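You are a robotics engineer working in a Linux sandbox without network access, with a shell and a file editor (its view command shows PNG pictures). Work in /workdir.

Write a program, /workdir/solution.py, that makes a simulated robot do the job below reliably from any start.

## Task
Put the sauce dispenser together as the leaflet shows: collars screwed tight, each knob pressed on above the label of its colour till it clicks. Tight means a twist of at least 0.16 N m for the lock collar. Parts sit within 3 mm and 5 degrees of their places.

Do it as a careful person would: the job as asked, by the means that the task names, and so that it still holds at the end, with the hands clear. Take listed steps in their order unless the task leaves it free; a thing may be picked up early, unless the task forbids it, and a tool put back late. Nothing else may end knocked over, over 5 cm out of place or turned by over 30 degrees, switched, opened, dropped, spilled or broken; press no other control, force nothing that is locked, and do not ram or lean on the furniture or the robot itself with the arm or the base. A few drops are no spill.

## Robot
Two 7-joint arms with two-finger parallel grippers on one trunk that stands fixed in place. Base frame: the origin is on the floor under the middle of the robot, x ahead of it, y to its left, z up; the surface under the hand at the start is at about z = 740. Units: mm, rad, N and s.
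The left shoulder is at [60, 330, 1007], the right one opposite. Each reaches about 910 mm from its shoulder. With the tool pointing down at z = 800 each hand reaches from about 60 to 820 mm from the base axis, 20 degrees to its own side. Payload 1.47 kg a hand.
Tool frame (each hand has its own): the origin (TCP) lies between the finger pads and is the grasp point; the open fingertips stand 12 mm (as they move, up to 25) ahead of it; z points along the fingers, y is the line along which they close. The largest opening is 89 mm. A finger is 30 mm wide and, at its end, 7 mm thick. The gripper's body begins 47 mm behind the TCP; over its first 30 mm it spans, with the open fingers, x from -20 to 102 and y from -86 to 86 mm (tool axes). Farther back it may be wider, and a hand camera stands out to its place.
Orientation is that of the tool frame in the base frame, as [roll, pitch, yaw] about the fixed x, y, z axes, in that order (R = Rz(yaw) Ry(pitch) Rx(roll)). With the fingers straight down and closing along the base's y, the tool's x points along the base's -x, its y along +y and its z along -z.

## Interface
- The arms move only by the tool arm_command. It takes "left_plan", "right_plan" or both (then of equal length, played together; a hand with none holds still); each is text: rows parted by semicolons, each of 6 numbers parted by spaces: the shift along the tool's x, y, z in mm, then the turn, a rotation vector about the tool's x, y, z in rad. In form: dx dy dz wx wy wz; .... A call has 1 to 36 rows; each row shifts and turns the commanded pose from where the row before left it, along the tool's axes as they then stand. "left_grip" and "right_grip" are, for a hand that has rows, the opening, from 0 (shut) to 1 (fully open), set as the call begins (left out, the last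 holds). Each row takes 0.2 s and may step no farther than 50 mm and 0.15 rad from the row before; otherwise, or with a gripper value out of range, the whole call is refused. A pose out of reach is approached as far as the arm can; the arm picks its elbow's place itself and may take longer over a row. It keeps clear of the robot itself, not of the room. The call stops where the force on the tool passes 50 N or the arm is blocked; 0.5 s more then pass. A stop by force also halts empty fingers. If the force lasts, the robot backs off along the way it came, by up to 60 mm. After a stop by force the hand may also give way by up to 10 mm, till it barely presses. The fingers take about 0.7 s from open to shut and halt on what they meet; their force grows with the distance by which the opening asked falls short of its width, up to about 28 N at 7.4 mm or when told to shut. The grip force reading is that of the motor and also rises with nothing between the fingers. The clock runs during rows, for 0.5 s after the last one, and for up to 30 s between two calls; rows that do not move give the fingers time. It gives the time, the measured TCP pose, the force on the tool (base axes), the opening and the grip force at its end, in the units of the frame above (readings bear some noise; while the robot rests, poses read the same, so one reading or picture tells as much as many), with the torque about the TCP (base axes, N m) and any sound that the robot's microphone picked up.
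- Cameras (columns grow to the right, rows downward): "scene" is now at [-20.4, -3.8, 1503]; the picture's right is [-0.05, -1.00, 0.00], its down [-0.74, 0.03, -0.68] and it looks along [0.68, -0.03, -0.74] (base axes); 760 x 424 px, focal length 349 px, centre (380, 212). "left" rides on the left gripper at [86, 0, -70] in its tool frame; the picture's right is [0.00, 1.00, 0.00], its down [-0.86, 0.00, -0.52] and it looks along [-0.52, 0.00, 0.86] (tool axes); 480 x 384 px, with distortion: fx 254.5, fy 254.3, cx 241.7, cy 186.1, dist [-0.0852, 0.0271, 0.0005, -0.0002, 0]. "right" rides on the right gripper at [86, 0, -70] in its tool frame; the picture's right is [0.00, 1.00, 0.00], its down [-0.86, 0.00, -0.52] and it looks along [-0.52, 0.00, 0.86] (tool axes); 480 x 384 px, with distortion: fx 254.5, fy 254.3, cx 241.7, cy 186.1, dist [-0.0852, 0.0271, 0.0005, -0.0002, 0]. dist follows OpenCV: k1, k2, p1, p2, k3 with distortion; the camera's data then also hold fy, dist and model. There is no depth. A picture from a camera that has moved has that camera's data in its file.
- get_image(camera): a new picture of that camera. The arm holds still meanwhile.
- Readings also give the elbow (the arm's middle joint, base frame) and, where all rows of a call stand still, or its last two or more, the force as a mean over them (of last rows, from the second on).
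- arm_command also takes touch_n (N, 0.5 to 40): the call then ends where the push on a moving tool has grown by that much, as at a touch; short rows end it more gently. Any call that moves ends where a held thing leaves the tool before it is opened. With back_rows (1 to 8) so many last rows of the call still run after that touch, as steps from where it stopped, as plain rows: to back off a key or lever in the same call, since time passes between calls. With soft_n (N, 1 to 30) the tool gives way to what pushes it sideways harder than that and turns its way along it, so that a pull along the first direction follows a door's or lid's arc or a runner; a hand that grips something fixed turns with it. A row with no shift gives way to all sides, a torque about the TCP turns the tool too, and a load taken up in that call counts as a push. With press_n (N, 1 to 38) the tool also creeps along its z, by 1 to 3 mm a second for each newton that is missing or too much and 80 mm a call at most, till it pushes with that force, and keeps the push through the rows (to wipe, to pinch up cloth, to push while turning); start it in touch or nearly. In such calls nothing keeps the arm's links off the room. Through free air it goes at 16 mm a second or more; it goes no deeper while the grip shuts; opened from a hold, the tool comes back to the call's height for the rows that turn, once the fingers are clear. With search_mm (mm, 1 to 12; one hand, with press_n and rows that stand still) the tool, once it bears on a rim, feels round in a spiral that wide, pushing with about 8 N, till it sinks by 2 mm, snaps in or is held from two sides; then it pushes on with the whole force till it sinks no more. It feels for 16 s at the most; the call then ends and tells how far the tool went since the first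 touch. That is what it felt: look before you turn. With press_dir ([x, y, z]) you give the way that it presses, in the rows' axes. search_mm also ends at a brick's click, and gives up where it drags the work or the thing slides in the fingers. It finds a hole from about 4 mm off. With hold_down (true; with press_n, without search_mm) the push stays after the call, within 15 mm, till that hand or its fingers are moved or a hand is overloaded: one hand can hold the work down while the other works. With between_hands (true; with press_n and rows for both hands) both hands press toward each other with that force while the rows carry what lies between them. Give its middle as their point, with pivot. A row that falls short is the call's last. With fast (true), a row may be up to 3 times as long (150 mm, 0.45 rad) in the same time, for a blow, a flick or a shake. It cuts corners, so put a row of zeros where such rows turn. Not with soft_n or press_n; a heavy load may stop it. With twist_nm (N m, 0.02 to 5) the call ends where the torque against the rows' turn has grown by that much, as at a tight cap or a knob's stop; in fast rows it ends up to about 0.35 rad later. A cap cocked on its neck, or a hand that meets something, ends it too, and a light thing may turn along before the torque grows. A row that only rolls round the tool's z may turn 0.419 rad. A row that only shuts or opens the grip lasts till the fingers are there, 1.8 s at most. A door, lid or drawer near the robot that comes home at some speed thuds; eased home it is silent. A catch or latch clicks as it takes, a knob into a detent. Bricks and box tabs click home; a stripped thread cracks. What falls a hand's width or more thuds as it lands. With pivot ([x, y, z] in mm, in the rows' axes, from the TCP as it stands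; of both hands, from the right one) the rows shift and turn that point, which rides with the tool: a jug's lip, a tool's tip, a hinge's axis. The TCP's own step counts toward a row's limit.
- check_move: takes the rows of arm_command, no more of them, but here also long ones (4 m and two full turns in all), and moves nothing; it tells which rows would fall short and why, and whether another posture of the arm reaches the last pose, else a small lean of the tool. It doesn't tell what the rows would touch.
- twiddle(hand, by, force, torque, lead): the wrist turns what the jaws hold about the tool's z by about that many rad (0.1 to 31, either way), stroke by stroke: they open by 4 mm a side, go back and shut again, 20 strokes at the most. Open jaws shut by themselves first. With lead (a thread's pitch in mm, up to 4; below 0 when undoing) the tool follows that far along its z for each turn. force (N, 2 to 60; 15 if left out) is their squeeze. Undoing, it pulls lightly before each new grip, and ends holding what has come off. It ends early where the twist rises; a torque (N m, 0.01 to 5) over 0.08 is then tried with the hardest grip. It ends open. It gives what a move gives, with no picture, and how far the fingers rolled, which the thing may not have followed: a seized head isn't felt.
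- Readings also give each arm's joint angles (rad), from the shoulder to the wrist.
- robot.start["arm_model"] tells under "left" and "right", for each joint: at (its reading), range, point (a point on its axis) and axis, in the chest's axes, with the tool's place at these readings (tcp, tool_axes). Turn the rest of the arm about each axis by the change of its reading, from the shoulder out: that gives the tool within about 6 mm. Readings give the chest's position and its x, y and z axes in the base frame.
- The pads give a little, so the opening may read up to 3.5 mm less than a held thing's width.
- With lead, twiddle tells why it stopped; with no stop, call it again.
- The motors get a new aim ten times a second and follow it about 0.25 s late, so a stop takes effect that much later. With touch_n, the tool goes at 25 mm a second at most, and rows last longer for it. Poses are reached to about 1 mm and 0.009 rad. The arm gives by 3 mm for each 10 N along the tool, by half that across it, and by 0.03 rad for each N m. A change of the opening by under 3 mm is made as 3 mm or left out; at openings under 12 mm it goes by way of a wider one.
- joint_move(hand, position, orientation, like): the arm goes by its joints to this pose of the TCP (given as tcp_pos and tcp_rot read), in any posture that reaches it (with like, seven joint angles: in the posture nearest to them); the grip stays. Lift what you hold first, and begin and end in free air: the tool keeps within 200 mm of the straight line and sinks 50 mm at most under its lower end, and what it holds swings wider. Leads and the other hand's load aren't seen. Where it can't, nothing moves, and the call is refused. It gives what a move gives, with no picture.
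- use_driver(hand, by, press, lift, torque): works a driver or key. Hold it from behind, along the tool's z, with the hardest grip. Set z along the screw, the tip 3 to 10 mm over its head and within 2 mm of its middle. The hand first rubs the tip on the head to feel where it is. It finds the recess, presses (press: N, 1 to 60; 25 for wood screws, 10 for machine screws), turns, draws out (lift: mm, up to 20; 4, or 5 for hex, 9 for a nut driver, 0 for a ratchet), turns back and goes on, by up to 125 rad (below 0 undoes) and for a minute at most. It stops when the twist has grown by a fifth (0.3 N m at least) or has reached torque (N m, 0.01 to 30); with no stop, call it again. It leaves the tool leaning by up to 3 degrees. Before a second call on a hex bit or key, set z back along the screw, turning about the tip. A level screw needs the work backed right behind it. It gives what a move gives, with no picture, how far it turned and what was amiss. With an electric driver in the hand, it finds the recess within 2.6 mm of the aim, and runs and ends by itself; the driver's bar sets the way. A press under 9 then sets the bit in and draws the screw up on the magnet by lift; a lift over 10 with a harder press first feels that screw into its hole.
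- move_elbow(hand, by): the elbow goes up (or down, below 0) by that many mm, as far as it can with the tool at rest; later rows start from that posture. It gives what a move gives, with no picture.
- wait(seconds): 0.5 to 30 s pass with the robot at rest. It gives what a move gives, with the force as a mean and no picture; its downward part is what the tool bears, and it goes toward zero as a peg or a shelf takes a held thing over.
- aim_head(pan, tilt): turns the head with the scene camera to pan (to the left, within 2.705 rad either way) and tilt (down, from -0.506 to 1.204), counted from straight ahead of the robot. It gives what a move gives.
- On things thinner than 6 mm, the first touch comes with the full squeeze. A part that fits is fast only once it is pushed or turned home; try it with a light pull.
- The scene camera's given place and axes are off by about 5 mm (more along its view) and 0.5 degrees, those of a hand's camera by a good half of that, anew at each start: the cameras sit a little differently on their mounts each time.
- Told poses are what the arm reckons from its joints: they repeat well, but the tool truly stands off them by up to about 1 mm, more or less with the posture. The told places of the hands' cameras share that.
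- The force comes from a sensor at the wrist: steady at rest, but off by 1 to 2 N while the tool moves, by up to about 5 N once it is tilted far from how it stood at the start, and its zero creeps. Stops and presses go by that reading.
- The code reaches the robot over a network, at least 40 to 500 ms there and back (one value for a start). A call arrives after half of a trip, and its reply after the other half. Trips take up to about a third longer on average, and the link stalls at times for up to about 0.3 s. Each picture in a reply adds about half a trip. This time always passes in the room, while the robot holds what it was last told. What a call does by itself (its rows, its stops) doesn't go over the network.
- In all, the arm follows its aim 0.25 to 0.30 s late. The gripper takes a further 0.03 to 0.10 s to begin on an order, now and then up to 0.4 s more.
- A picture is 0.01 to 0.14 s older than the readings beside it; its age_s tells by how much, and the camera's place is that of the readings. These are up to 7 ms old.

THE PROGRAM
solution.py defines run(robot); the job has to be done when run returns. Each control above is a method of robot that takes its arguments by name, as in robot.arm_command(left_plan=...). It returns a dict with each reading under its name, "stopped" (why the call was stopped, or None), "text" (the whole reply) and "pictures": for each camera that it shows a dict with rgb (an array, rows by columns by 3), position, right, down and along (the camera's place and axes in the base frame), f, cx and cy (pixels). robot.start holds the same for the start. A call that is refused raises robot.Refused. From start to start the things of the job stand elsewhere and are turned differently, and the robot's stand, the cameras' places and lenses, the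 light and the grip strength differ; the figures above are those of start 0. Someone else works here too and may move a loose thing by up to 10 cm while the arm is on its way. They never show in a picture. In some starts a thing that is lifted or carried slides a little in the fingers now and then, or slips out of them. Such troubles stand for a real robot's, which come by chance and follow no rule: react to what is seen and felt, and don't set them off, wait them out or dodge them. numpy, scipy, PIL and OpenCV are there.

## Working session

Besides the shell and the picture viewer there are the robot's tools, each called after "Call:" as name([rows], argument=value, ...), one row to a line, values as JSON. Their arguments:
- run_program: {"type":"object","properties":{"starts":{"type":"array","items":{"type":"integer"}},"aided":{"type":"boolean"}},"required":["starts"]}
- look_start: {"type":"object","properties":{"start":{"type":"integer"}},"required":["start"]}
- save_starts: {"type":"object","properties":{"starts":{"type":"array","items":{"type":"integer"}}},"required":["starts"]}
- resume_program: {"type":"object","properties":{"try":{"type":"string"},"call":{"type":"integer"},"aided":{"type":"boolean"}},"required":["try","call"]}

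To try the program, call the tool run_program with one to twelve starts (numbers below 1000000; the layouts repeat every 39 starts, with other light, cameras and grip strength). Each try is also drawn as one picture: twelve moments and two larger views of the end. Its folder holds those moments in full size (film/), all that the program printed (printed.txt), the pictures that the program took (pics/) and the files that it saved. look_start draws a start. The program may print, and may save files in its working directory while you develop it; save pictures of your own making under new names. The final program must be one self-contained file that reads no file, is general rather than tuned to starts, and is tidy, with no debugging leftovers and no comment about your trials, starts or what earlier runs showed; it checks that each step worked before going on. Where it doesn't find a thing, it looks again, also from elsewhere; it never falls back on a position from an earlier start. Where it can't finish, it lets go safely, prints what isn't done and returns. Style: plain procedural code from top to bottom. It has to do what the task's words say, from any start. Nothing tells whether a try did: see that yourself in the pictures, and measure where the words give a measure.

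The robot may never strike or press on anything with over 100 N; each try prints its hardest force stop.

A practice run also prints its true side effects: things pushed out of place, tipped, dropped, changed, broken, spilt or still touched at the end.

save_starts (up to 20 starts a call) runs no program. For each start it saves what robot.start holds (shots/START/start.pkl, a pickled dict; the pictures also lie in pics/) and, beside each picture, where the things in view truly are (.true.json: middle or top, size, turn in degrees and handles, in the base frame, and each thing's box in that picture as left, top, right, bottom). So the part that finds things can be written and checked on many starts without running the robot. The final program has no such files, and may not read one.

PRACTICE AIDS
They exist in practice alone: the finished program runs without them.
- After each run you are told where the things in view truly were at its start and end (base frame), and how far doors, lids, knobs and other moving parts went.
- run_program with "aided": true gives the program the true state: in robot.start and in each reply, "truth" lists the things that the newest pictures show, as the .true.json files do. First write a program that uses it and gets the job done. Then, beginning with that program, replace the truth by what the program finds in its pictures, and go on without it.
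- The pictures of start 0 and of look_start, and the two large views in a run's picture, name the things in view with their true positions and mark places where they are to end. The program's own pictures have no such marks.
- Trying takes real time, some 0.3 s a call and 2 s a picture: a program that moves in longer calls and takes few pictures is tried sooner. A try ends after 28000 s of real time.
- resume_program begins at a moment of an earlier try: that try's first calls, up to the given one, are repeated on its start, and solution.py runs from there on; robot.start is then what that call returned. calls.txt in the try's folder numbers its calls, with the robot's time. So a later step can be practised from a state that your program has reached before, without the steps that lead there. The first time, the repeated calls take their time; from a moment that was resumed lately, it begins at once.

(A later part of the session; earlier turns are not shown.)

```bash
cd /workdir; cat src/a_head.py src/b_geom.py src/c_models.py
```

```text
"""Assemble the two-well sauce dispenser as its leaflet shows.

Each arm builds the pump whose knob lies on its side. Parts are found and measured by matching the outlines of
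simple solid models to the hand cameras' pictures. Units are mm, rad and N; poses are 4 x 4 matrices.
"""
import cv2
import numpy as np
from scipy.spatial.transform import Rotation

SIDE = {"left": 1, "right": -1}
OTHER = {"left": "right", "right": "left"}
TABLE = 740.0
STEPS = ("lid", "barrel", "ball", "spring", "plunger", "collar", "knob")

# width: the opening that the jaws read on the part. tips: heights over its foot at which the fingertips may be.
# seat: the height of its foot over the table when it is in place. rest: that height when the hand lets go of it.
PARTS = {
    "lid": {"width": 11.9, "height": 65, "tips": (26,), "seat": 80, "rest": 80},
    "barrel": {"width": 32.8, "height": 110, "tips": (90, 93), "seat": 17, "rest": 17},
    "ball": {"width": 15.5, "height": 16, "tips": (2, 4, 5.5), "seat": 25, "rest": 129},
    "spring": {"width": 23.8, "height": 40, "tips": (22, 26), "seat": 47, "rest": 109},
    "plunger": {"width": 11.9, "height": 95, "tips": (62, 68), "seat": 87, "rest": 87},
    "collar": {"width": 43.5, "height": 17, "tips": (2, 5, 7.5), "seat": 115, "rest": 121},
    "knob": {"width": 35.6, "height": 23, "tips": (3, 6, 8), "seat": 172, "rest": 174},
}

# The narrow places that each part passes on its way down: the thing that it meets there, how high the part's foot
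# then is over that thing's foot, the play to each side, and the step by which a part that sticks there is turned.
GATES = {
    "lid": [("body", 88, 1.2, 0.006)],
    "barrel": [("lid", 12, 0.8, 0), ("lid", -51, 1.0, 0.035)],
    "ball": [("barrel", 110, 5, 0)],
    "spring": [("barrel", 110, 1.2, 0)],
    "plunger": [("barrel", 110, 0.8, 0)],
    "collar": [("plunger", 95, 1.2, 0), ("barrel", 110, 0.7, 0)],
    "knob": [("plunger", 95, 0.9, 0)],
}

# The collar's thread: how far it leads for each radian, and by how much it turns till it is tight.
THREAD_LEAD = 3.0 / (2 * np.pi)
THREAD_TURN = 4 * np.pi

# The ways in which a part may rest: how far it is tipped, and how high its foot then is over the floor.
UPRIGHT = (0.0, 0.0)
ON_SIDE = {"barrel": (1.524, 16.8), "spring": (np.pi / 2, 12), "plunger": (1.657, 13.8),
           "collar": (np.pi / 2, 22.1), "knob": (1.7, 17.7)}
UPSIDE_DOWN = {"collar": (np.pi, 17), "knob": (np.pi, 22)}
# Where along its axis a fallen part may be gripped.
FALLEN_GRIPS = {"barrel": (55, 44, 98), "spring": (22, 28), "plunger": (48, 62), "collar": (8.5,), "knob": (9.5,)}

# What is known at the moment: the robot, its last reading, the cameras' mounts and where the things are.
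JOB = {}


class Trouble(Exception):
    """A step did not go as planned."""


# ---------------------------------------------------------------- geometry

def frame(position, yaw=0.0):
    pose = np.eye(4)
    pose[:3, :3] = Rotation.from_euler("z", yaw).as_matrix()
    pose[:3, 3] = position
    return pose


def motion(step):
    """The pose of a shift (first three numbers) and a rotation vector (last three)."""
    pose = np.eye(4)
    pose[:3, :3] = Rotation.from_rotvec(step[3:]).as_matrix()
    pose[:3, 3] = step[:3]
    return pose


def step_between(a, b):
    change = np.linalg.inv(a) @ b
    return np.r_[change[:3, 3], Rotation.from_matrix(change[:3, :3]).as_rotvec()]


def place(pose, points):
    return np.asarray(points, float) @ pose[:3, :3].T + pose[:3, 3]


def unit(vectors):
    return vectors / (np.linalg.norm(vectors, axis=-1, keepdims=True) + 1e-9)


def yaw_of(pose):
    return np.arctan2(pose[1, 0], pose[0, 0])


def tilt_of(pose):
    return np.arccos(np.clip(pose[2, 2], -1, 1))


def is_lying(pose):
    return abs(pose[2, 2]) < 0.5


def raised(pose, by):
    return frame((0, 0, by)) @ pose


def at_height(pose, z):
    return raised(pose, z - pose[2, 3])


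def wrap(angle, period=2 * np.pi):
    return (angle + period / 2) % period - period / 2


def distance_to(solids, points):
    """Signed distance to the nearest of some cylinders (r, z0, z1) and boxes (x0, x1, y0, y1, z0, z1)."""
    x, y, z = np.moveaxis(points, -1, 0)
    nearest = np.full(x.shape, 1e3)
    for solid in solids:
        if len(solid) == 3:
            gaps = [np.hypot(x, y) - solid[0]]
        else:
            gaps = [np.maximum(solid[0] - x, x - solid[1]), np.maximum(solid[2] - y, y - solid[3])]
        gaps = np.array(gaps + [np.maximum(solid[-2] - z, z - solid[-1])])
        outside = np.sqrt((np.maximum(gaps, 0) ** 2).sum(0))
        nearest = np.minimum(nearest, outside + np.minimum(gaps.max(0), 0))
    return nearest


def box_points(box, spacing=1e3):
    """Points all over a box; with no spacing, its corners."""
    axes = [np.linspace(a, b, 1 + int(np.ceil(abs(b - a) / spacing))) for a, b in np.reshape(box, (3, 2))]
    return np.stack(np.meshgrid(*axes), -1).reshape(-1, 3)


# ---------------------------------------------------------------- models
# An edge is a list of rows: point, tangent, thickness. With a thickness it is the middle line of a round rod of
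# that radius, and shows as the two sides of the rod. Every part has its origin under its foot and z up.

def ring(radius, z, thickness=0.0, spacing=1.5):
    a = np.linspace(0, 2 * np.pi, max(16, int(2 * np.pi * radius / spacing)), endpoint=False)
    flat = np.zeros_like(a)
    return np.c_[radius * np.cos(a), radius * np.sin(a), flat + z, -np.sin(a), np.cos(a), flat, flat + thickness]


def line(a, b, thickness=0.0, spacing=2.0):
    a, b = np.array(a, float), np.array(b, float)
    count = max(2, int(np.linalg.norm(b - a) / spacing))
    points = a + (b - a) * ((np.arange(count) + 0.5) / count)[:, None]
    return np.c_[points, np.tile(np.r_[unit(b - a), thickness], (count, 1))]


def rectangle(x0, x1, y0, y1, z, corner=1.0, thickness=0.0, spacing=2.0):
    sides = [line((x0 + corner, y, z), (x1 - corner, y, z), thickness, spacing) for y in (y0, y1)]
    ends = [line((x, y0 + corner, z), (x, y1 - corner, z), thickness, spacing) for x in (x0, x1)]
    return np.vstack(sides + ends)


def rod(radius, z0, z1, spacing=2.0):
    return line((0, 0, z0), (0, 0, z1), radius, spacing)


def model(edges, solids):
    return {"edges": np.vstack(edges), "solids": solids}


MODELS = {
    "body": model([rectangle(3.1, 118.4, -67.7, 67.7, 86.2, 12, 1.5, 4),
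                   rectangle(-118.4, -3.1, -67.7, 67.7, 86.2, 12, 1.5, 4)], [(-120, 120, -70, 70, 0, 84)]),
    "tray": model([rectangle(-109.4, 109.4, -139.4, 139.4, 8.5, 14, 0, 5)], []),
    "lid": model([rectangle(-58, 58, -70, 70, 12, 3, 0, 3), ring(17, 12),
                  rectangle(21.5, 25.5, -20, 20, 24), rectangle(-25.5, -21.5, -20, 20, 24),
                  line((0, -52, 15), (0, -52, 46), 5.8)],
                 [(-58, 58, -70, 70, 0, 12), (21.5, 25.5, -20, 20, 12, 24), (-25.5, -21.5, -20, 20, 12, 24)]),
    "barrel": model([ring(16.8, 110), ring(13.5, 110), rod(16.75, 84, 108), rod(16.75, 2, 72), ring(16.75, 0),
                     rectangle(-20.3, 20.3, -20.3, 20.3, 82, spacing=1), rectangle(-20.3, 20.3, -20.3, 20.3, 75)],
                    [(16.6, 0, 110), (-20.3, 20.3, -20.3, 20.3, 75, 82)]),
    "ball": model([ring(0, 8, 7.8)], []),
    "spring": model([ring(10.9, 38.5, 1.1), ring(10.9, 1.5, 1.1), rod(12, 2, 38)], [(10, 0, 38)]),
    "plunger": model([ring(12.75, 0), ring(12.75, 13), rod(12.75, 0, 13), rod(5.95, 14, 92), ring(4.85, 95, spacing=1)],
                     [(12.75, 0, 13), (5.9, 13, 92)]),
    "collar": model([ring(22.1, 0.3), ring(22.1, 17), rod(22.1, 0, 17), ring(6.9, 17)], [(22.1, 0.3, 17)]),
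    "knob": model([ring(17.8, 0), rod(17.8, 0, 17), ring(15.8, 17.3, 1.9)], [(17.8, 0, 17.3), (15.5, 17, 21)]),
    "spout": model([line((0, -52, 12), (0, -52, 48), 5.5), line((0, -62, 58.5), (0, -86, 58.5), 5.5),
                    line((0, -62, 58.5), (0, -86, 58.5), 3.4)], []),
    "coils": model([ring(10.9, z, 1.0) for z in np.linspace(1.5, 38.5, 9)] + [rod(12, 2, 38)], [(9, 0, 40)]),
    "mouth": model([ring(16.8, 110), ring(13.5, 110)], []),
    "stem": model([rod(5.95, 48, 92), ring(4.85, 95, spacing=1)], [(5.9, 13, 92)]),
}

# What shows only when a part lies upside down.
UNDERSIDES = {"collar": model([ring(17.2, 0.3)], []), "knob": model([ring(6.2, 0)], [])}

# What the hand has to keep clear of, where that is more than the model's solids.
HULLS = {
    "body": [(-121, 121, -71, 71, 0, 88)],
    "tray": [(-110, -105, -140, 140, 0, 9), (105, 110, -140, 140, 0, 9),
             (-110, 110, -140, -135, 0, 9), (-110, 110, 135, 140, 0, 9)],
    "lid": MODELS["lid"]["solids"] + [(-6, 6, -98, -46, 0, 65)],
    "barrel": [(17, 0, 110), (-20, 20, -20, 20, 0, 82)],
    "ball": [(8, 0, 16)],
    "spring": [(12, 0, 40)],
    "knob": [(18, 0, 23)],
}
TRAY_FLOOR = 4.0
# The holder rings on a tray: how far inward and how far ahead of its middle, radius and height.
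HOLDERS = {"barrel": (71, 90, 21, 26), "plunger": (71, 15, 17, 14), "ball": (30, -105, 8, 8)}


def fingertip(width):
    """How far the fingertips stand ahead of the TCP at an opening."""
    return np.sqrt(55 ** 2 - (width / 2 - 9) ** 2) - 30.04


def hand_boxes(width):
    """The gripper as boxes in the tool frame: first the fingers, then links, body, camera and wrist."""
    half, tip = width / 2, fingertip(width)
    elbow_y, elbow_z = np.interp(width, (0, 26, 53, 89), (52, 66, 76, 89)), tip - 59 - 0.15 * width
    finger = [(-16, 16, half, half + 7, tip - 43, tip), (-8, 8, half + 7, half + 13, tip - 45, tip - 10)]
    links = [(-15, 15, half + 6, half + 24, tip - 65, tip - 36), (-9, 9, half + 20, elbow_y, -75, elbow_z + 6)]
    mirrored = [(x0, x1, -y1, -y0, z0, z1) for x0, x1, y0, y1, z0, z1 in finger + links]
    rest = [(-24, 24, -55, 55, -80, -47), (-40, 40, -52, 52, -170, -80), (40, 113, -18, 18, -105, -62),
            (-65, 65, -65, 65, -310, -170)]
    return finger + mirrored[:2] + links + mirrored[2:] + rest


def hand_points(width):
    boxes = hand_boxes(width)
    return np.vstack([box_points(box, spacing) for box, spacing in zip(boxes, [7] * 4 + [15] * 7 + [35])])


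FINGER_EDGES = [((14.3, 2.5, -0.6), (14.3, 6.0, -0.6)), ((11, 0.2, -2.2), (-11, 0.2, -2.2)),
                ((-14.2, 0.2, -5), (-14.2, 0.2, -34)), ((16.1, 7.1, -3), (16.1, 7.1, -9)),
                ((8.1, 14.1, -14), (8.1, 14.1, -29)), ((-15.2, 3.5, -41), (-15.2, 6, -41))]


def finger_model(width):
    edges = []
    for side in (1, -1):
        for ends in FINGER_EDGES:
            a, b = (np.array(ends) + (0, width / 2, fingertip(width))) * (1, side, 1)
            edges.append(line(a, b, spacing=1.0))
    return model(edges, [])
```

```bash
cd /workdir; cat src/d_see.py src/e_find.py
```

```text
# ---------------------------------------------------------------- measuring in pictures

def project(view, points):
    """Pixels of points given in the base frame."""
    local = place(view["to_camera"], points)
    depth = np.maximum(local[..., 2], 1.0)
    x, y = np.clip(local[..., 0] / depth, -3, 3), np.clip(local[..., 1] / depth, -3, 3)
    k1, k2, p1, p2, k3 = view["dist"]
    r2 = x * x + y * y
    gain = 1 + r2 * (k1 + r2 * (k2 + r2 * k3))
    u = x * gain + 2 * p1 * x * y + p2 * (r2 + 2 * x * x)
    v = y * gain + p1 * (r2 + 2 * y * y) + 2 * p2 * x * y
    return np.stack([view["f"] * u + view["cx"], view["fy"] * v + view["cy"]], -1)


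def sample(image, pixels, method=cv2.INTER_LINEAR):
    grid = pixels.astype(np.float32).reshape(len(pixels), -1, 2)
    values = cv2.remap(image, grid[..., 0], grid[..., 1], method, borderMode=cv2.BORDER_CONSTANT)
    return values.reshape(pixels.shape[:-1] + image.shape[2:])


def blurred(values, sigma):
    return cv2.GaussianBlur(values.astype(np.float32), (0, 0), sigma)


def make_view(picture, tool, width, mount):
    """A picture with its camera's place, and a mask of where the gripper does not hide the scene."""
    camera = tool @ mount
    view = {key: picture[key] for key in ("f", "fy", "cx", "cy", "dist", "rgb")}
    view.update(smooth=blurred(picture["rgb"], 0.6), tool=tool, width=width,
                eye=camera[:3, 3], to_camera=np.linalg.inv(camera))
    clear = np.zeros(picture["rgb"].shape[:2], np.uint8)
    clear[3:-18, 3:-3] = 1
    for box in hand_boxes(width)[:8]:
        pixels = project(view, place(tool, box_points(box, 15)))
        cv2.fillConvexPoly(clear, cv2.convexHull(np.round(pixels).astype(np.int32)), 0)
    view["clear"] = cv2.erode(clear, None)
    return view


def shows(view, points):
    return sample(view["clear"], project(view, points), cv2.INTER_NEAREST) > 0


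def outline(shape, pose, view, others=()):
    """The visible edges of a model: points and tangents in the base frame."""
    edges = shape["edges"]
    eye = place(np.linalg.inv(pose), view["eye"])
    across = np.cross(edges[:, 3:6], eye - edges[:, :3])
    reach = np.linalg.norm(across, axis=1, keepdims=True) + 1e-6
    sine = np.minimum(edges[:, 6:] / reach, 0.99)
    towards = np.cross(across, edges[:, 3:6]) / reach
    middle = edges[:, :3] + towards * edges[:, 6:] * sine
    offset = across / reach * edges[:, 6:] * np.sqrt(1 - sine ** 2)
    rods = edges[:, 6] > 0
    points = np.vstack([middle + offset, (middle - offset)[rods]])
    tangents = np.vstack([edges[:, 3:6], edges[rods, 3:6]])
    rays = unit(eye - points)
    keep = np.linalg.norm(np.cross(tangents, rays), axis=1) > 0.15
    along = points[:, None] + rays[:, None] * (np.arange(1, 26) ** 1.5)[:, None]
    keep &= distance_to(shape["solids"], along).min(1) > -0.3
    for other_solids, other_pose in list(others) + ([view["load"]] if "load" in view else []):
        keep &= distance_to(other_solids, place(np.linalg.inv(other_pose) @ pose, along)).min(1) > -0.3
    points, tangents = place(pose, points[keep]), tangents[keep] @ pose[:3, :3].T
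    if len(points):
        keep = shows(view, points)
        points, tangents = points[keep], tangents[keep]
    return points, tangents


def edge_matches(shape, pose, pivot, view, span, others=()):
    """For each outline point: how its pixel moves with steps of a pivot frame, and the picture's edges across it.

    The edges come as offsets in pixels and strengths from 0 to 1.
    """
    points, tangents = outline(shape, pose, view, others)
    if len(points) == 0:
        return np.zeros((0, 6)), np.zeros((0, 5)), np.zeros((0, 5))
    pixels = project(view, points)
    along = unit(project(view, points + 0.05 * tangents) - pixels)
    normal = along[:, ::-1] * (1, -1)
    slopes = np.stack([((project(view, points + 0.05 * axis) - pixels) * normal).sum(1) / 0.05
                       for axis in np.eye(3)], 1)
    jacobian = np.hstack([slopes @ pivot[:3, :3], np.cross(points - pivot[:3, 3], slopes) @ pivot[:3, :3]])
    offsets = np.arange(-span - 1.5, span + 1.6, 0.5)
    across = pixels[:, None] + normal[:, None] * offsets[:, None]
    before, here, after = (sample(view["smooth"], across + along[:, None] * d, cv2.INTER_CUBIC) for d in (-1, 0, 1))
    mean = (before + here + after) / 3
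    rise = np.linalg.norm(mean[:, 2:] - mean[:, :-2], axis=2)
    drift = np.linalg.norm(after - before, axis=2)[:, 2:-2] / 2
    low, mid, high = rise[:, :-2], rise[:, 1:-1], rise[:, 2:]
    peak = (mid > low) & (mid >= high) & (sample(view["clear"], across[:, 2:-2], cv2.INTER_NEAREST) > 0)
    strength = peak * mid ** 2 / (mid ** 2 + 6 * drift ** 2 + 7.0 ** 2)
    place_of = offsets[2:-2] + 0.25 * (high - low) / np.maximum(2 * mid - low - high, 1e-6) * peak
    best = np.argsort(-strength, 1)[:, :5]
    return jacobian, np.take_along_axis(place_of, best, 1), np.take_along_axis(strength, best, 1)


def agreement(matches, steps, blur):
    """For each pose step, the summed strength of the edges that the outline then lies on."""
    jacobian, offsets, strengths = matches
    misses = offsets - (steps @ jacobian.T)[..., None]
    return (strengths * np.exp(-0.5 * (misses / blur) ** 2)).max(-1).sum(-1)


def fit(shape, start, views, spread, span=6, others=(), pivot=None):
    """Refine a pose, which may be off by about `spread` in each of the six steps along the pivot's (or its own) axes.

    Returns the pose and the share of its visible outline that lies on edges of the pictures.
    """
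    spread = np.maximum(np.array(spread, float), 1e-5)
    random = np.random.default_rng(0)
    first = pivot = start if pivot is None else pivot
    inner = np.linalg.inv(pivot) @ start
    for search in (True, False, False):
        found = [edge_matches(shape, pivot @ inner, pivot, view, span if search else 3, others) for view in views]
        matches = jacobian, offsets, strengths = [np.vstack(part) for part in zip(*found)]
        if len(jacobian) < 12:
            return start, 0.0
        step = np.zeros(6)
        if search:
            few = [part[::1 + len(jacobian) // 300] for part in matches]
            scatter = spread
            for blur in (span / 4 + 0.5, span / 6 + 0.6, span / 10 + 0.7, 0.9):
                steps = np.vstack([step, step + scatter * random.standard_normal((250, 6))])
                merit = agreement(few, steps, blur) / len(few[0]) - 0.006 * ((steps / spread) ** 2).sum(1)
                elite = steps[np.argsort(-merit)[:12]]
                step, scatter = elite[0], np.sqrt(((elite - elite[0]) ** 2).mean(0))
        so_far = step_between(first, pivot)
        for blur in (1.0, 0.9, 0.8, 0.7, 0.6, 0.6):
            misses = offsets - (jacobian @ step)[:, None]
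            weights = strengths * np.exp(-0.5 * (misses / blur) ** 2)
            weights /= weights.sum(1, keepdims=True) + 0.3
            normal = (jacobian.T * weights.sum(1)) @ jacobian + np.diag(spread ** -2)
            pull = jacobian.T @ (weights * misses).sum(1) - (so_far + step) / spread ** 2
            step = step + np.linalg.solve(normal, pull)
        pivot = pivot @ motion(step)
    return pivot @ inner, float(agreement(matches, step, 0.8)) / len(jacobian)


# ---------------------------------------------------------------- finding things in many pictures

NOMINAL_MOUNT = motion([86, 0, -70, 0, -0.5435, 0]) @ frame((0, 0, 0), np.pi / 2)
CELL = 2.0
AREA = (330, 900, -620, 620)
BODY_AREA = (400, 860, -300, 300)
# The heights at which a part is sought by its edges and by the look of its body: when it stands, and when it lies.
LEVELS = {"lid": ([12], None), "barrel": ([111], None), "ball": (None, 8), "spring": ([39], None),
          "plunger": ([11, 95], None), "collar": ([17], None), "knob": (None, 17)}
LYING_LEVELS = {"barrel": ([18, 37], None), "spring": (None, 12), "plunger": ([10], 13),
                "collar": (None, 22), "knob": (None, 17)}


def calibrate(views):
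    """The camera's true place on the gripper, from where the fingers show in its views."""
    width = views[0]["width"]
    views = [make_view(view, np.eye(4), width, NOMINAL_MOUNT) for view in views]
    for view in views:
        view["clear"][:] = 1
    pose, quality = fit(finger_model(width), np.eye(4), views, [3, 3, 3, 0.004, 0.004, 0.004], span=20)
    return np.linalg.inv(pose) @ NOMINAL_MOUNT, quality


def grid(area, z):
    x, y = np.meshgrid(np.arange(area[0], area[1], CELL), np.arange(area[2], area[3], CELL), indexing="ij")
    return np.stack([x, y, np.full_like(x, z)], -1)


def view_weight(view, points):
    """How well a view shows points: best from straight above, not at all where they are hidden."""
    return cv2.erode(shows(view, points).astype(np.uint8), None) * unit(view["eye"] - points)[..., 2] ** 4


def level_mean(views, images, points):
    """The mean of one image for each view, laid on the points of a level."""
    weights = [view_weight(view, points) for view in views]
    total = sum(weight * sample(image, project(view, points)) for view, image, weight in zip(views, images, weights))
    return (total / (sum(weights) + 0.15)).astype(np.float32)


def level_edges(views, points):
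    """The mean edge direction, as a doubled angle, of the views laid on the points of a level."""
    edges, cover = 0j, 0.2
    for view in views:
        flat, weight = sample(view["smooth"], project(view, points)), view_weight(view, points)
        slope = cv2.Sobel(flat, -1, 0, 1, scale=0.125) + 1j * cv2.Sobel(flat, -1, 1, 0, scale=0.125)
        doubled = (slope ** 2).sum(-1)
        edges, cover = edges + weight * doubled / (np.abs(doubled) + 8.0 ** 2), cover + weight
    return edges / cover


def template(shape, pose, z):
    """The model's edges near one level as seen from above, as a filter for that level's edges."""
    edges = shape["edges"]
    points, tangents = place(pose, edges[:, :3]), edges[:, 3:6] @ pose[:3, :3].T
    keep = (np.abs(points[:, 2] - z) < 6.5) & (np.abs(tangents[:, 2]) < 0.5)
    normal = 1j * (tangents[keep, 0] + 1j * tangents[keep, 1])
    spots = points[keep, 0] + 1j * points[keep, 1]
    spots = np.r_[spots + normal * edges[keep, 6], spots - normal * edges[keep, 6]] / CELL
    size = int(np.abs(spots).max()) + 2
    kernel = np.zeros((2 * size + 1, 2 * size + 1), complex)
    cells = np.round(spots.real).astype(int) + size, np.round(spots.imag).astype(int) + size
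    np.add.at(kernel, cells, np.tile(normal ** 2, 2) / len(spots))
    return kernel


def peaks(responses, area, poses, count):
    """The strongest local maxima of response maps, one map for each of some poses at the origin."""
    best, which = np.max(responses, 0), np.argmax(responses, 0)
    cells = np.argwhere((best == cv2.dilate(best, np.ones((9, 9), np.uint8))) & (best > 0.05))
    cells = cells[np.argsort(-best[tuple(cells.T)])[:count]]
    return [(frame((area[0] + CELL * i, area[2] + CELL * j, 0)) @ poses[which[i, j]], float(best[i, j]))
            for i, j in cells]


def edge_responses(shape, views, area, poses, levels):
    """How well a model matches the edges on some levels: one map for each of some poses at the origin."""
    responses = np.zeros((len(poses),) + grid(area, 0).shape[:2], np.float32)
    for z in levels:
        edges = level_edges(views, grid(area, z))
        real, imag = blurred(edges.real, 0.6), blurred(edges.imag, 0.6)
        for response, pose in zip(responses, poses):
            kernel = template(shape, pose, z)
            response += cv2.filter2D(real, -1, kernel.real, borderType=cv2.BORDER_CONSTANT)
            response += cv2.filter2D(imag, -1, kernel.imag, borderType=cv2.BORDER_CONSTANT)
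    return responses


def patch_responses(kind, views, area, poses, level, colour=None):
    """How much more a level looks like a part's body inside it than round it: one map for each of some poses."""
    cue = {"knob": lambda view: tint(view, colour), "ball": mottling, "spring": stripes}.get(kind, darkness)
    mean, responses = level_mean(views, [cue(view) for view in views], grid(area, level)), []
    for pose in poses:
        gap = distance_to(hull_of(kind)[:1], place(np.linalg.inv(pose), grid((-60, 61, -60, 61), level)))
        inside, around = gap < -1.5, (gap > 3) & (gap < 10)
        responses.append(cv2.filter2D(mean, -1, inside / inside.sum() - around / around.sum()))
    return np.array(responses)


def mottling(view):
    """How much fine detail other than straight edges there is about each pixel, as on a mirror ball."""
    light = blurred(np.log(view["rgb"].mean(-1) + 30), 0.8)
    xx, yy, xy = (cv2.Sobel(light, -1, *order) for order in ((2, 0), (0, 2), (1, 1)))
    detail = blurred(np.abs(np.abs(xx + yy) / 2 - np.hypot((xx - yy) / 2, xy)), 1.2)
    return np.log(np.maximum(detail / np.median(detail), 1)) / 4


def stripes(view):
    """How much fine detail of any kind there is about each pixel, as on a spring's coils."""
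    detail = blurred(np.abs(cv2.Laplacian(blurred(np.log(view["rgb"].mean(-1) + 30), 0.8), -1)), 1.5)
    return np.log(np.maximum(detail / np.median(detail), 1)) / 4


def darkness(view):
    light = np.log(view["smooth"].max(-1) + 10)
    return np.median(light) - light


def tint(view, colour):
    """How red or how yellow each pixel is, from 0 to about 0.7."""
    red, green, blue = np.moveaxis(view["smooth"], -1, 0)
    lead = red - green - np.abs(green - blue) if colour == "red" else green - blue - 0.7 * np.abs(red - green)
    return np.maximum(lead / (red + 25), 0)


def best_views(views, point, count=4):
    """The few views that see a point best."""
    cross = point + np.array([[0, 0, 0], [12, 0, 0], [-12, 0, 0], [0, 12, 0], [0, -12, 0]])
    merit = [shows(view, cross).mean() / np.sum((view["eye"] - point) ** 2) for view in views]
    return [views[i] for i in np.argsort(merit)[::-1][:count] if merit[i] > 0]


def find_flat(shape, views, area, foot, level):
    """The best match of a big level outline that may be turned any way: its pose and quality."""
    poses = [frame((0, 0, foot), yaw) for yaw in np.arange(0, np.pi, 0.035)]
    found = [fit(shape, pose, views, [2, 2, 0.5, 0, 0, 0.02], span=4)
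             for pose, _ in peaks(edge_responses(shape, views, area, poses, [foot + level]), area, poses, 2)]
    return best_of(found)


def spout_way(pose, views):
    """A lid's pose, or that pose turned half round, whichever shows the spout."""
    ways = [pose, pose @ frame((0, 0, 0), np.pi)]
    return max(ways, key=lambda way: fit(MODELS["spout"], way, views, [0.5, 0.5, 0.5, 0, 0, 0], span=3)[1])


def coloured_patches(image):
    """Where a white-balanced image is strongly coloured, with highlights filled in. The trays are a bluish grey."""
    plain = np.ptp(image, axis=-1) < np.where(image.argmax(-1) == 0, 0.2, 0.3) * image.max(-1)
    plain = cv2.morphologyEx(plain.astype(np.uint8), cv2.MORPH_OPEN, np.ones((7, 7)))
    _, labels, stats, _ = cv2.connectedComponentsWithStats(plain)
    return ((labels == 0) | (stats[labels, cv2.CC_STAT_AREA] < 3000)).astype(np.float32)


def find_clutter(views):
    """For each cell of the table, how far off the nearest big coloured thing is: a tub or basket, not a part."""
    white = np.median([view["smooth"][::8, ::8] for view in views], axis=(0, 1, 2))
    coloured = [coloured_patches(view["smooth"] / white) for view in views]
    disc = cv2.getStructuringElement(cv2.MORPH_ELLIPSE, (27, 27))
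    taken = 0
    for z, least in ((10, 1), (40, 2), (80, 2), (120, 2)):
        points = grid(AREA, TABLE + z)
        seen = [shows(view, points) for view in views]
        votes = sum(ok * sample(image, project(view, points)) for view, image, ok in zip(views, coloured, seen))
        solid = ((sum(seen) >= least) & (votes > 0.8 * sum(seen))).astype(np.uint8)
        taken = taken | cv2.morphologyEx(cv2.morphologyEx(solid, cv2.MORPH_CLOSE, None), cv2.MORPH_OPEN, disc)
    return CELL * cv2.distanceTransform(1 - taken, cv2.DIST_L2, 5)


def clutter_gap(points):
    cells = (points[..., 1::-1] - (AREA[2], AREA[0])) / CELL
    return sample(JOB["clutter"], np.clip(cells, 0, np.array(JOB["clutter"].shape[::-1]) - 1))


def read_labels(views, body):
    """The body's pose with its labels on its -y side, the x of each colour's well, and how plain that was."""
    tints = {colour: [tint(view, colour) for view in views] for colour in ("red", "yellow")}
    readings = []
    for turn in (0, np.pi):
        pose = body @ frame((0, 0, 0), turn)
        for red_x in (-60, 60):
            wells, seen = {"red": red_x, "yellow": -red_x}, []
            for colour, x in wells.items():
                points = place(pose, box_points((x - 36, x + 36, -69, -69, 32, 58), 4))
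                facing = [unit(view["eye"] - points) @ -pose[:3, 1] for view in views]
                weights = [shows(view, points) * np.maximum(f - 0.1, 0) for view, f in zip(views, facing)]
                total = sum(weight @ sample(image, project(view, points))
                            for view, image, weight in zip(views, tints[colour], weights))
                seen.append(total / (np.sum(weights) + 5))
            readings.append((sum(seen), pose, wells))
    readings.sort(key=lambda reading: -reading[0])
    return readings[0][1], readings[0][2], readings[0][0] - readings[1][0]


def holder_pose(hand, kind):
    inward, ahead = HOLDERS[kind][:2]
    return JOB["things"][hand, "tray"] @ frame((SIDE[hand] * inward, ahead, 0))


def station():
    """The frame midway between the trays, with x toward the leaflet behind them."""
    return frame(np.mean([JOB["things"][hand, "tray"][:3, 3] for hand in SIDE], 0))


def hull_of(kind):
    return HULLS.get(kind, MODELS[kind]["solids"])


def middle_of(kind, pose):
    return place(pose, (0, 0, PARTS[kind]["height"] / 2))


def floor_under(point):
    """The height of what a part would rest on at a point: the table, a tray or the dispenser."""
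    def over(key, size):
        return (np.abs(place(np.linalg.inv(JOB["things"][key]), point)[:2]) < size).all()

    if over(("", "body"), (120, 70)):
        return TABLE + (92 if all((hand, "lid") in JOB["done"] for hand in SIDE) else 88)
    return TABLE + TRAY_FLOOR * any(over((hand, "tray"), (107, 137)) for hand in SIDE)


def is_free(point, own):
    """Whether a part could rest here, with all other things where they are."""
    low = np.array([[point[0], point[1], floor_under(point) + 6]])
    for key, pose in JOB["things"].items():
        solids = MODELS["lid"]["solids"] if key[1] == "lid" else hull_of(key[1])
        if key != own and key[1] != "tray" and distance_to(solids, place(np.linalg.inv(pose), low))[0] < 4:
            return False
    for hand in SIDE:
        for kind in {"barrel", "plunger"} - {own[1]}:
            if np.linalg.norm(point[:2] - holder_pose(hand, kind)[:2, 3]) < HOLDERS[kind][2] + 3:
                return False
    return clutter_gap(low)[0] > 3 and place(np.linalg.inv(station()), low)[0, 0] < 160


def resting(kind, lie, floor, yaw=0.0):
    """The pose of a part that rests on a floor with its middle over the origin."""
    tilt, foot = lie
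    return frame((0, 0, floor + foot), yaw) @ motion([-PARTS[kind]["height"] / 2 * np.sin(tilt), 0, 0, 0, tilt, 0])


def rough_poses(key, lie, floor, views, area):
    """Where a part may rest on a floor in some way, by the views laid on one level or two, each with a merit."""
    kind, lying = key[1], lie != UPRIGHT
    yaws = np.arange(0, 2 * np.pi, np.pi / 24) if lying else np.arange(0, np.pi, 0.035) if kind == "lid" else [0]
    poses = [resting(kind, lie, floor, yaw) for yaw in yaws]
    edge_levels, patch_level = (LYING_LEVELS if lying else LEVELS)[kind]
    responses = []
    if edge_levels:
        responses.append(edge_responses(MODELS[kind], views, area, poses, np.add(edge_levels, floor)))
    if patch_level:
        responses.append(patch_responses(kind, views, area, poses, floor + patch_level, JOB["colour"][key[0]]))
    found = peaks(np.prod(np.maximum(responses, 0), 0) ** (1 / len(responses)), area, poses, 60)
    steps = [floor_under(middle_of(kind, pose)) - floor for pose, _ in found]
    return [(raised(pose, step), merit) for (pose, merit), step in zip(found, steps)
            if abs(step) < 5 and merit > (0.2 if patch_level else 0) and is_free(middle_of(kind, pose), key)]


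def ball_candidates(hand, found):
    """A tray's corners and rings look mottled too; the ball's own ring is tried after any clear find."""
    lookalikes = [(holder_pose(h, "ball")[:2, 3], HOLDERS["ball"][2] + 3) for h in SIDE]
    lookalikes += [(corner[:2], 5) for h in SIDE
                   for corner in place(JOB["things"][h, "tray"], box_points((-103.5, 103.5, -133, 133, 0, 0)))]
    found = [(pose, merit) for pose, merit in found
             if all(np.linalg.norm(pose[:2, 3] - spot) > radius for spot, radius in lookalikes)]
    return found + [(holder_pose(hand, "ball") @ frame((0, 0, TRAY_FLOOR + 2)), 0.44)]


def fit_resting(kind, pose, views, span, askew=False):
    """Match a part that rests on a floor, or that may also rest askew on something."""
    lying = is_lying(pose)
    turn = 0.08 if lying else {"lid": 0.02, "barrel": 0.12}.get(kind, 0)
    tilt = 8 / PARTS[kind]["height"] ** 1.2 if askew else 0
    shape, pivot = MODELS["coils" if lying and kind == "spring" else kind], frame(middle_of(kind, pose))
    return fit(shape, pose, views, [2, 2, 4 if askew else 0.4, tilt, tilt, turn], span, pivot=pivot)


def flange_turns(kind, pose):
    """A pose and, for a barrel, those with its square flange turned in the other ways."""
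    return [pose @ frame((0, 0, 0), turn) for turn in np.arange(4 if kind == "barrel" else 1) * np.pi / 8]


def best_of(matches):
    return max(matches, key=lambda match: match[1], default=(None, 0.0))


def refined(kind, start, merit, views, fallen):
    """The best match near a rough pose, which leaves open which way round the part is, and its merit."""
    middle, lying = middle_of(kind, start), is_lying(start)
    near = best_views(views, middle)
    if kind == "ball" or not near:
        return start, merit + 0.13 if near else 0.0
    starts = [start, frame(middle, np.pi) @ frame(-middle) @ start] if lying else flange_turns(kind, start)
    pose, quality = best_of(fit_resting(kind, start, near, 4) for start in starts)
    if fallen and quality > 0.2:
        askew = fit_resting(kind, pose, near, 6, askew=True)
        pose, quality = askew if askew[1] > quality + 0.08 else (pose, quality)
    if lying and kind in ("spring", "plunger"):
        # Their outlines are faint when they lie, so the look of their bodies counts too.
        quality = np.sqrt(quality * merit)
    return spout_way(pose, near) if kind == "lid" else pose, quality


def around(point, reach):
    return point[0] - reach, point[0] + reach, point[1] - reach, point[1] + reach


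def wedged(kind, mouth, views):
    """The best match of a long part that has fallen on a round opening and sticks in it aslant."""
    shape = MODELS[{"plunger": "stem", "spring": "coils"}.get(kind, kind)]
    near = best_views(views, mouth + (0, 0, PARTS[kind]["height"] / 2), 3)
    if len(near) < 2:
        return None, 0.0
    spread = [3, 3, 4, 0.08, 0.08, 0.1 * (kind == "barrel")]
    found = [fit(shape, frame(mouth, way) @ motion([0, 0, 0, 0, tilt, 0]), near, spread, span=10)
             for tilt in (0.25, 0.5, 0.75) for way in np.arange(0, 2 * np.pi, 0.2 / tilt)]
    for count in (4, 2):
        found = [fit(shape, start, near, spread, span=10) for pose, _ in sorted(found, key=lambda m: -m[1])[:count]
                 for start in flange_turns(kind, pose)]
    pose, quality = best_of(found)
    return pose, quality * (np.linalg.norm(pose[:3, 3] - mouth) < 14)


def candidates(key, views, area, fallen=False):
    """The likely poses of a loose part, best first. Places where it was sought before come later."""
    hand, kind = key
    floors, found = [TABLE + 2, floor_under(JOB["things"]["", "body"][:3, 3])], []
    for floor in floors if fallen else floors[:1]:
        for lie in (UPRIGHT, ON_SIDE[kind]) if fallen and kind in ON_SIDE else [UPRIGHT]:
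            rough = rough_poses(key, lie, floor, views, area)[:{"lid": 2, "ball": 60}.get(kind, 7)]
            found += [refined(kind, pose, merit, views, fallen) for pose, merit in rough]
    found = ball_candidates(hand, found) if kind == "ball" else found
    found = [(pose, merit) for pose, merit in found if merit > 0.33 and is_free(middle_of(kind, pose), key)]
    if fallen and kind in ("barrel", "spring", "plunger"):
        mouths = [gate_pose(hand, GATES[kind][0])[:3, 3]]
        mouths += [place(holder_pose(hand, kind), (0, 0, HOLDERS[kind][3]))] if kind in HOLDERS else []
        found += [match for match in (wedged(kind, mouth, views) for mouth in mouths) if match[1] > 0.45]
    ranked = []
    for pose, merit in found:
        misses = sum(np.linalg.norm((middle_of(kind, pose) - spot)[:2]) < 10 for spot in JOB["sought"][key])
        ranked.append((merit * 0.6 ** misses, pose))
    return [pose for _, pose in sorted(ranked, key=lambda match: -match[0])]


def right_way_up(kind, pose, view, views):
    """A standing part's pose, or that pose turned over if a close view shows the part's underside."""
    if kind not in UPSIDE_DOWN or tilt_of(pose) > 1:
        return pose
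    turned = pose @ motion([0, 0, UPSIDE_DOWN[kind][1], np.pi, 0, 0])
    if fit(UNDERSIDES[kind], turned, [view], [1, 1, 0.3, 0, 0, 0], span=3)[1] < 0.4:
        return pose
    middle = middle_of(kind, pose)
    turned = frame(middle * (1, 1, 0)) @ resting(kind, UPSIDE_DOWN[kind], floor_under(middle))
    return refined(kind, turned, 0, views, True)[0]


def knob_colours(views):
    """Which hand's side each knob lies on."""
    where, poses = {}, [frame((0, 0, TABLE + 2))]
    for colour in ("red", "yellow"):
        found = peaks(patch_responses("knob", views, AREA, poses, TABLE + 19, colour), AREA, poses, 8)
        spots = [pose[:3, 3] for pose, merit in found
                 if merit > 0.2 and floor_under(pose[:3, 3]) < TABLE + 10 and is_free(pose[:3, 3], ("", "knob"))]
        where[colour] = spots[0][1] if spots else station()[1, 3]
    return dict(zip(SIDE, sorted(where, key=where.get, reverse=True)))


def find_everything(views):
    """Fill in where the dispenser, the trays and the parts are. Returns whether dispenser and trays were found."""
    things, both = JOB["things"], views["left"] + views["right"]
    things.clear()
    JOB["clutter"] = find_clutter(both)
    body, quality = find_flat(MODELS["body"], both, BODY_AREA, TABLE, 88)
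    if quality < 0.3:
        return False
    things["", "body"] = frame((body[0, 3], body[1, 3], TABLE), yaw_of(body))
    for hand, side in SIDE.items():
        area = AREA[:2] + tuple(sorted((body[1, 3], AREA[3] * side)))
        tray, quality = find_flat(MODELS["tray"], views[hand], area, TABLE, 9)
        if quality < 0.25:
            return False
        things[hand, "tray"] = frame((tray[0, 3], tray[1, 3], TABLE), wrap(yaw_of(tray) + np.pi / 2, np.pi) - np.pi / 2)
    JOB["colour"] = knob_colours(both)
    for kind in ("lid", "barrel", "knob", "collar", "spring", "plunger", "ball"):
        for hand, side in SIDE.items():
            area = AREA[:2] + tuple(sorted((station()[1, 3] - 20 * side, AREA[3] * side)))
            for pose in candidates((hand, kind), views[hand], area)[:1]:
                things[hand, kind] = pose
    return True
```

```bash
cd /workdir; cat src/f_move.py
```

```text
# ---------------------------------------------------------------- moving

POINTING_DOWN = np.diag([1.0, -1.0, -1.0, 1.0])
MOST_TWIST = 2.85
CLUTTER_TOP = TABLE + 150


def command(name, **arguments):
    JOB["reading"] = getattr(JOB["robot"], name)(**arguments)
    JOB["heard"] += str(JOB["reading"].get("heard") or "")
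    return JOB["reading"]


def reading(hand, name):
    return JOB["reading"]["%s_%s" % (hand, name)]


def tool_of(hand):
    pose = frame(reading(hand, "tcp_pos"))
    pose[:3, :3] = Rotation.from_euler("xyz", reading(hand, "tcp_rot")).as_matrix()
    return pose


def tool_pose(position, heading, lean=0.0, roll=0.0):
    """Fingers down, the camera on the side of `heading`; a lean swings the fingers toward that side."""
    pose = frame(position)
    pose[:3, :3] = Rotation.from_euler("ZYX", [heading, -lean, roll]).as_matrix()
    return pose @ POINTING_DOWN


def camera_pose(position, heading, lean):
    """The tool pose that puts the hand's camera at a position."""
    return tool_pose(position, heading, lean) @ frame((-86, 0, 70))


def shoulder(hand):
    return np.array([60.0, 330.0 * SIDE[hand], 1007.0])


def bearing(hand, point):
    return np.arctan2(point[1] - shoulder(hand)[1], point[0] - shoulder(hand)[0])


def pose_numbers(hand, pose):
    """Position, heading, lean and roll; the heading lies within half a turn of the way the arm points."""
    heading, pitch, roll = Rotation.from_matrix((pose @ POINTING_DOWN)[:3, :3]).as_euler("ZYX")
    ahead = bearing(hand, pose[:3, 3])
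    return np.r_[pose[:3, 3], ahead + wrap(heading - ahead), -pitch, roll]


def twist_of(hand, pose):
    return pose_numbers(hand, pose)[3] - bearing(hand, pose[:3, 3])


def spare_reach(hand, pose):
    """How much farther the arm could stretch at a pose; below 0 it is out of reach."""
    to_wrist = place(pose, (0, 0, -247)) - shoulder(hand)
    along = to_wrist @ pose[:3, 2]
    return 640 - np.hypot(along, np.linalg.norm(to_wrist - along * pose[:3, 2]) - 76)


def row_count(hand, start, goal, pace):
    change = pose_numbers(hand, goal) - pose_numbers(hand, start)
    return int(np.ceil(1.35 * max(np.linalg.norm(change[:3]) / pace, np.abs(change[3:]).sum() / 0.14, 0.5)))


def rows_between(hand, start, goal, count):
    """Rows that ease from one pose to another."""
    first, last = pose_numbers(hand, start), pose_numbers(hand, goal)
    speeds = np.minimum(np.minimum(np.arange(count) + 0.6, count - 0.4 - np.arange(count)), max(0.2 * count, 0.6))
    poses = [start] + [tool_pose(n[:3], *n[3:]) for n in first + np.outer(speeds.cumsum() / speeds.sum(), last - first)]
    return [step_between(a, b) for a, b in zip(poses, poses[1:])]


def plan_text(rows):
    return "; ".join(" ".join("%.4f" % value for value in row) for row in rows)


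def play(hand, rows, opening=None, **options):
    """Run rows on one arm, in as many calls as they need. Returns why the arm was stopped, or None."""
    if opening is not None:
        options[hand + "_grip"] = float(np.clip(opening / 88.9, 0, 1))
    for first in range(0, len(rows), 36):
        stopped = command("arm_command", **{hand + "_plan": plan_text(rows[first:first + 36])}, **options)["stopped"]
        check_grip(hand)
        if stopped:
            return stopped
    return None


def check_grip(hand):
    if hand in JOB["held"] and abs(reading(hand, "width") - PARTS[JOB["held"][hand]["kind"]]["width"]) > 4:
        raise Trouble("the %s slipped out of the fingers" % part_leaves(hand)[1])


def held_pose(hand):
    return tool_of(hand) @ JOB["held"][hand]["pose"]


def part_leaves(hand):
    """Note that a hand no longer holds its part, and whether that happened over the part's well."""
    key = JOB["held"][hand]["key"]
    JOB["left_over_well"] = np.linalg.norm((held_pose(hand) - well_pose(key[0]))[:2, 3]) < 20
    del JOB["held"][hand]
    return key


def rows_through(hand, poses, pace=46, most=99):
    rows = []
    for start, goal in zip([tool_of(hand), *poses], poses):
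        rows += rows_between(hand, start, goal, min(row_count(hand, start, goal, pace), most))
    return rows


def move(hand, *poses, pace=46, opening=None, **options):
    """Move through some poses in free air. After a push the arm's aim may be a little off: that is made up for."""
    for goals in (poses, poses[-1:]):
        stopped = play(hand, rows_through(hand, goals, pace), opening, **options)
        if not stopped and np.linalg.norm(reading(hand, "wrist_force")) > 15:
            stopped = "it bears on something"
        miss = step_between(tool_of(hand), poses[-1])
        miss = max(np.linalg.norm(miss[:3]), 150 * np.linalg.norm(miss[3:]))
        if stopped or not 4 < miss < 35:
            break
    if stopped or miss > 10:
        raise Trouble("the arm did not get where it was sent: %s" % (stopped or "out of reach"))


def shift_rows(hand, shift, step):
    """Rows of at most some length that shift the tool by a vector of the base frame."""
    count = int(np.ceil(np.linalg.norm(shift) / step))
    return [np.r_[np.array(shift) @ tool_of(hand)[:3, :3] / count, 0, 0, 0] for _ in range(count)]


def feel_down(hand, quickly, slowly=0.0, force=4):
    """Lower the tool, the last stretch slowly, and stop at a touch. Returns whether something was touched."""
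    rows = shift_rows(hand, (0, 0, -max(quickly, 0)), 4.8) + shift_rows(hand, (0, 0, -slowly), 1.2)
    return bool(play(hand, rows, touch_n=force))


def lift(hand, by, pace=20):
    move(hand, raised(tool_of(hand), by), pace=pace)


def align(hand, goal, point):
    """Go to a pose, and correct till a point that rides with the tool is right over its place."""
    move(hand, goal, pace=12)
    for _ in range(3):
        miss = (place(goal, point) - place(tool_of(hand), point)) * (1, 1, 0)
        if np.linalg.norm(miss) < 0.4:
            break
        play(hand, shift_rows(hand, 0.55 * miss - (0, 0, 0.5), 10))


def grip(hand, opening):
    play(hand, [np.zeros(6)] * 2, opening)
    return reading(hand, "width")


def look(hand):
    picture = JOB["robot"].get_image(camera=hand)["pictures"][hand]
    return make_view(picture, tool_of(hand), reading(hand, "width"), JOB["mount"][hand])


def obstacles(skip=()):
    """Everything on the table as pairs of solids and pose."""
    found = [(hull_of(key[1]), pose) for key, pose in JOB["things"].items() if key not in skip]
    found += [([(radius, 0, height)], holder_pose(hand, kind)) for hand in SIDE
              for kind, (_, _, radius, height) in HOLDERS.items()]
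    leaflet = [(165 + 32 * i, 400, -220, 220, 0, 88 * (i + 1)) for i in range(3)]
    return found + [(leaflet, station())]


def clutter_gaps(points):
    return np.hypot(clutter_gap(points), np.maximum(points[:, 2] - CLUTTER_TOP, 0))


def gap_to(things, points):
    return min((distance_to(solids, place(np.linalg.inv(pose), points)).min() for solids, pose in things), default=1e3)


def clearance(points, things):
    """How near some points come to the things or the clutter."""
    return min(clutter_gaps(points).min(), gap_to(things, points))


def near_to(things, point, reach):
    return [(solids, pose) for solids, pose in things
            if distance_to(solids, place(np.linalg.inv(pose), [(point[0], point[1], pose[2, 3])]))[0] < reach]


def part_points(kind):
    boxes = [s if len(s) == 6 else (-s[0], s[0], -s[0], s[0], s[1], s[2]) for s in hull_of(kind)]
    return np.vstack([box_points(box, 12) for box in boxes])


def load_points(hand, opening):
    """Points all over the gripper and what it holds, in the tool frame."""
    points = [hand_points(opening)]
    if hand in JOB["held"]:
        points.append(place(JOB["held"][hand]["pose"], part_points(JOB["held"][hand]["kind"])))
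    return np.vstack(points)


def within_reach(hand, pose):
    """A pose, leant outward as far as the arm needs to reach it."""
    ahead = bearing(hand, pose[:3, 3])
    for lean in np.arange(0, 0.5, 0.03):
        leant = frame(pose[:3, 3]) @ motion([0, 0, 0, lean * np.sin(ahead), -lean * np.cos(ahead), 0])
        leant = leant @ frame(-pose[:3, 3]) @ pose
        if spare_reach(hand, leant) > 12:
            break
    return leant


def route(hand, goal, opening=None):
    """Poses that lead up, across at the lowest safe height, and down to a goal."""
    start = tool_of(hand)
    widths = {reading(hand, "width"), reading(hand, "width") if opening is None else opening}
    points = np.vstack([load_points(hand, width) for width in widths])
    things = obstacles() + [([(2000, -50, 0)], frame((0, 0, TABLE)))]
    # A lid may droop in the fingers.
    margin = 55 if JOB["held"].get(hand, {}).get("kind") == "lid" else 16

    def crossing(z):
        return [within_reach(hand, at_height(end, z)) if z > end[2, 3] + 1 else end for end in (start, goal)]

    z = min(start[2, 3], goal[2, 3])
    change = pose_numbers(hand, goal) - pose_numbers(hand, start)
    for share in np.linspace(0, 1, 2 + int(np.linalg.norm(change[:2]) / 20 + np.abs(change[3:]).sum() / 0.25)):
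        near = near_to(things, start[:2, 3] + share * change[:2], 260)
        while z < 1120:
            first, last = (pose_numbers(hand, end) for end in crossing(z))
            numbers = first + share * (last - first)
            if clearance(place(at_height(tool_pose(numbers[:3], *numbers[3:]), z), points), near) > margin:
                break
            z += 6
    return crossing(z) + [goal]


def in_reach(hand, poses):
    plan = plan_text(rows_through(hand, poses, most=9))
    return "every row is in reach" in JOB["robot"].check_move(**{hand + "_plan": plan})["text"]


def stops_to(hand, goal, opening=None):
    poses = route(hand, goal, opening)
    return [pose for pose, before in zip(poses, [tool_of(hand)] + poses) if abs(pose - before).max() > 0.02] or [goal]


def follow(hand, stops, opening, pace):
    """Move through some stops. The clutter is only roughly known, so the way down beside it is felt out."""
    if clutter_gaps(place(stops[-1], hand_points(opening or reading(hand, "width")))).min() > 8:
        move(hand, *stops, pace=pace, opening=opening)
        return
    if stops[:-1]:
        move(hand, *stops[:-1], pace=pace, opening=opening)
    move(hand, stops[-1], pace=12, opening=opening, touch_n=8)


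def travel(hand, goal, opening=None, pace=46):
    """Go to a pose over everything that is in the way, with the other arm out of the way.

    The shoulder can wind itself up toward its stop as it goes; then the arm starts afresh from its parking posture.
    """
    make_way(hand)
    if in_reach(hand, stops_to(hand, goal, opening)):
        follow(hand, stops_to(hand, goal, opening), opening, pace)
        turn, lean = reading(hand, "joint angles")[:2]
        if hand in JOB["held"] or lean > 0 or abs(turn) < 2.0:
            return
    park(hand)
    if not in_reach(hand, stops_to(hand, goal, opening)):
        raise Trouble("the way is out of reach")
    follow(hand, stops_to(hand, goal, opening), opening, pace)


def make_way(hand):
    if tool_of(OTHER[hand])[1, 3] * SIDE[OTHER[hand]] < 440:
        park(OTHER[hand])


def take_posture(hand, pose, joints):
    """Go to a pose by the joints: in a posture like the given one or, failing that, like the present one."""
    for like in (joints, reading(hand, "joint angles")):
        try:
            return command("joint_move", hand=hand, position=pose[:3, 3].tolist(), like=like,
                           orientation=Rotation.from_matrix(pose[:3, :3]).as_euler("xyz").tolist())
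        except JOB["robot"].Refused:
            continue
    return None


def park(hand):
    """Hold a hand high and to the side. If it is empty, the arm also goes back to its usual posture."""
    pose = tool_pose((570, 470 * SIDE[hand], 1060), 0.0)
    stops = stops_to(hand, pose)
    clear_way = in_reach(hand, stops)
    play(hand, rows_through(hand, stops if clear_way else [within_reach(hand, at_height(tool_of(hand), 1020))]))
    turn, lean, _, _, forearm, wrist, _ = reading(hand, "joint angles")
    usual = clear_way and abs(turn) < 1.5 and lean > 0 and abs(forearm) < 1.5 and wrist > 0
    if not usual and hand not in JOB["held"] and tool_of(hand)[2, 3] > 990:
        take_posture(hand, pose, [0.2, 0.3, -0.5, 1.5, 0.2, 1.4, -0.3])
```

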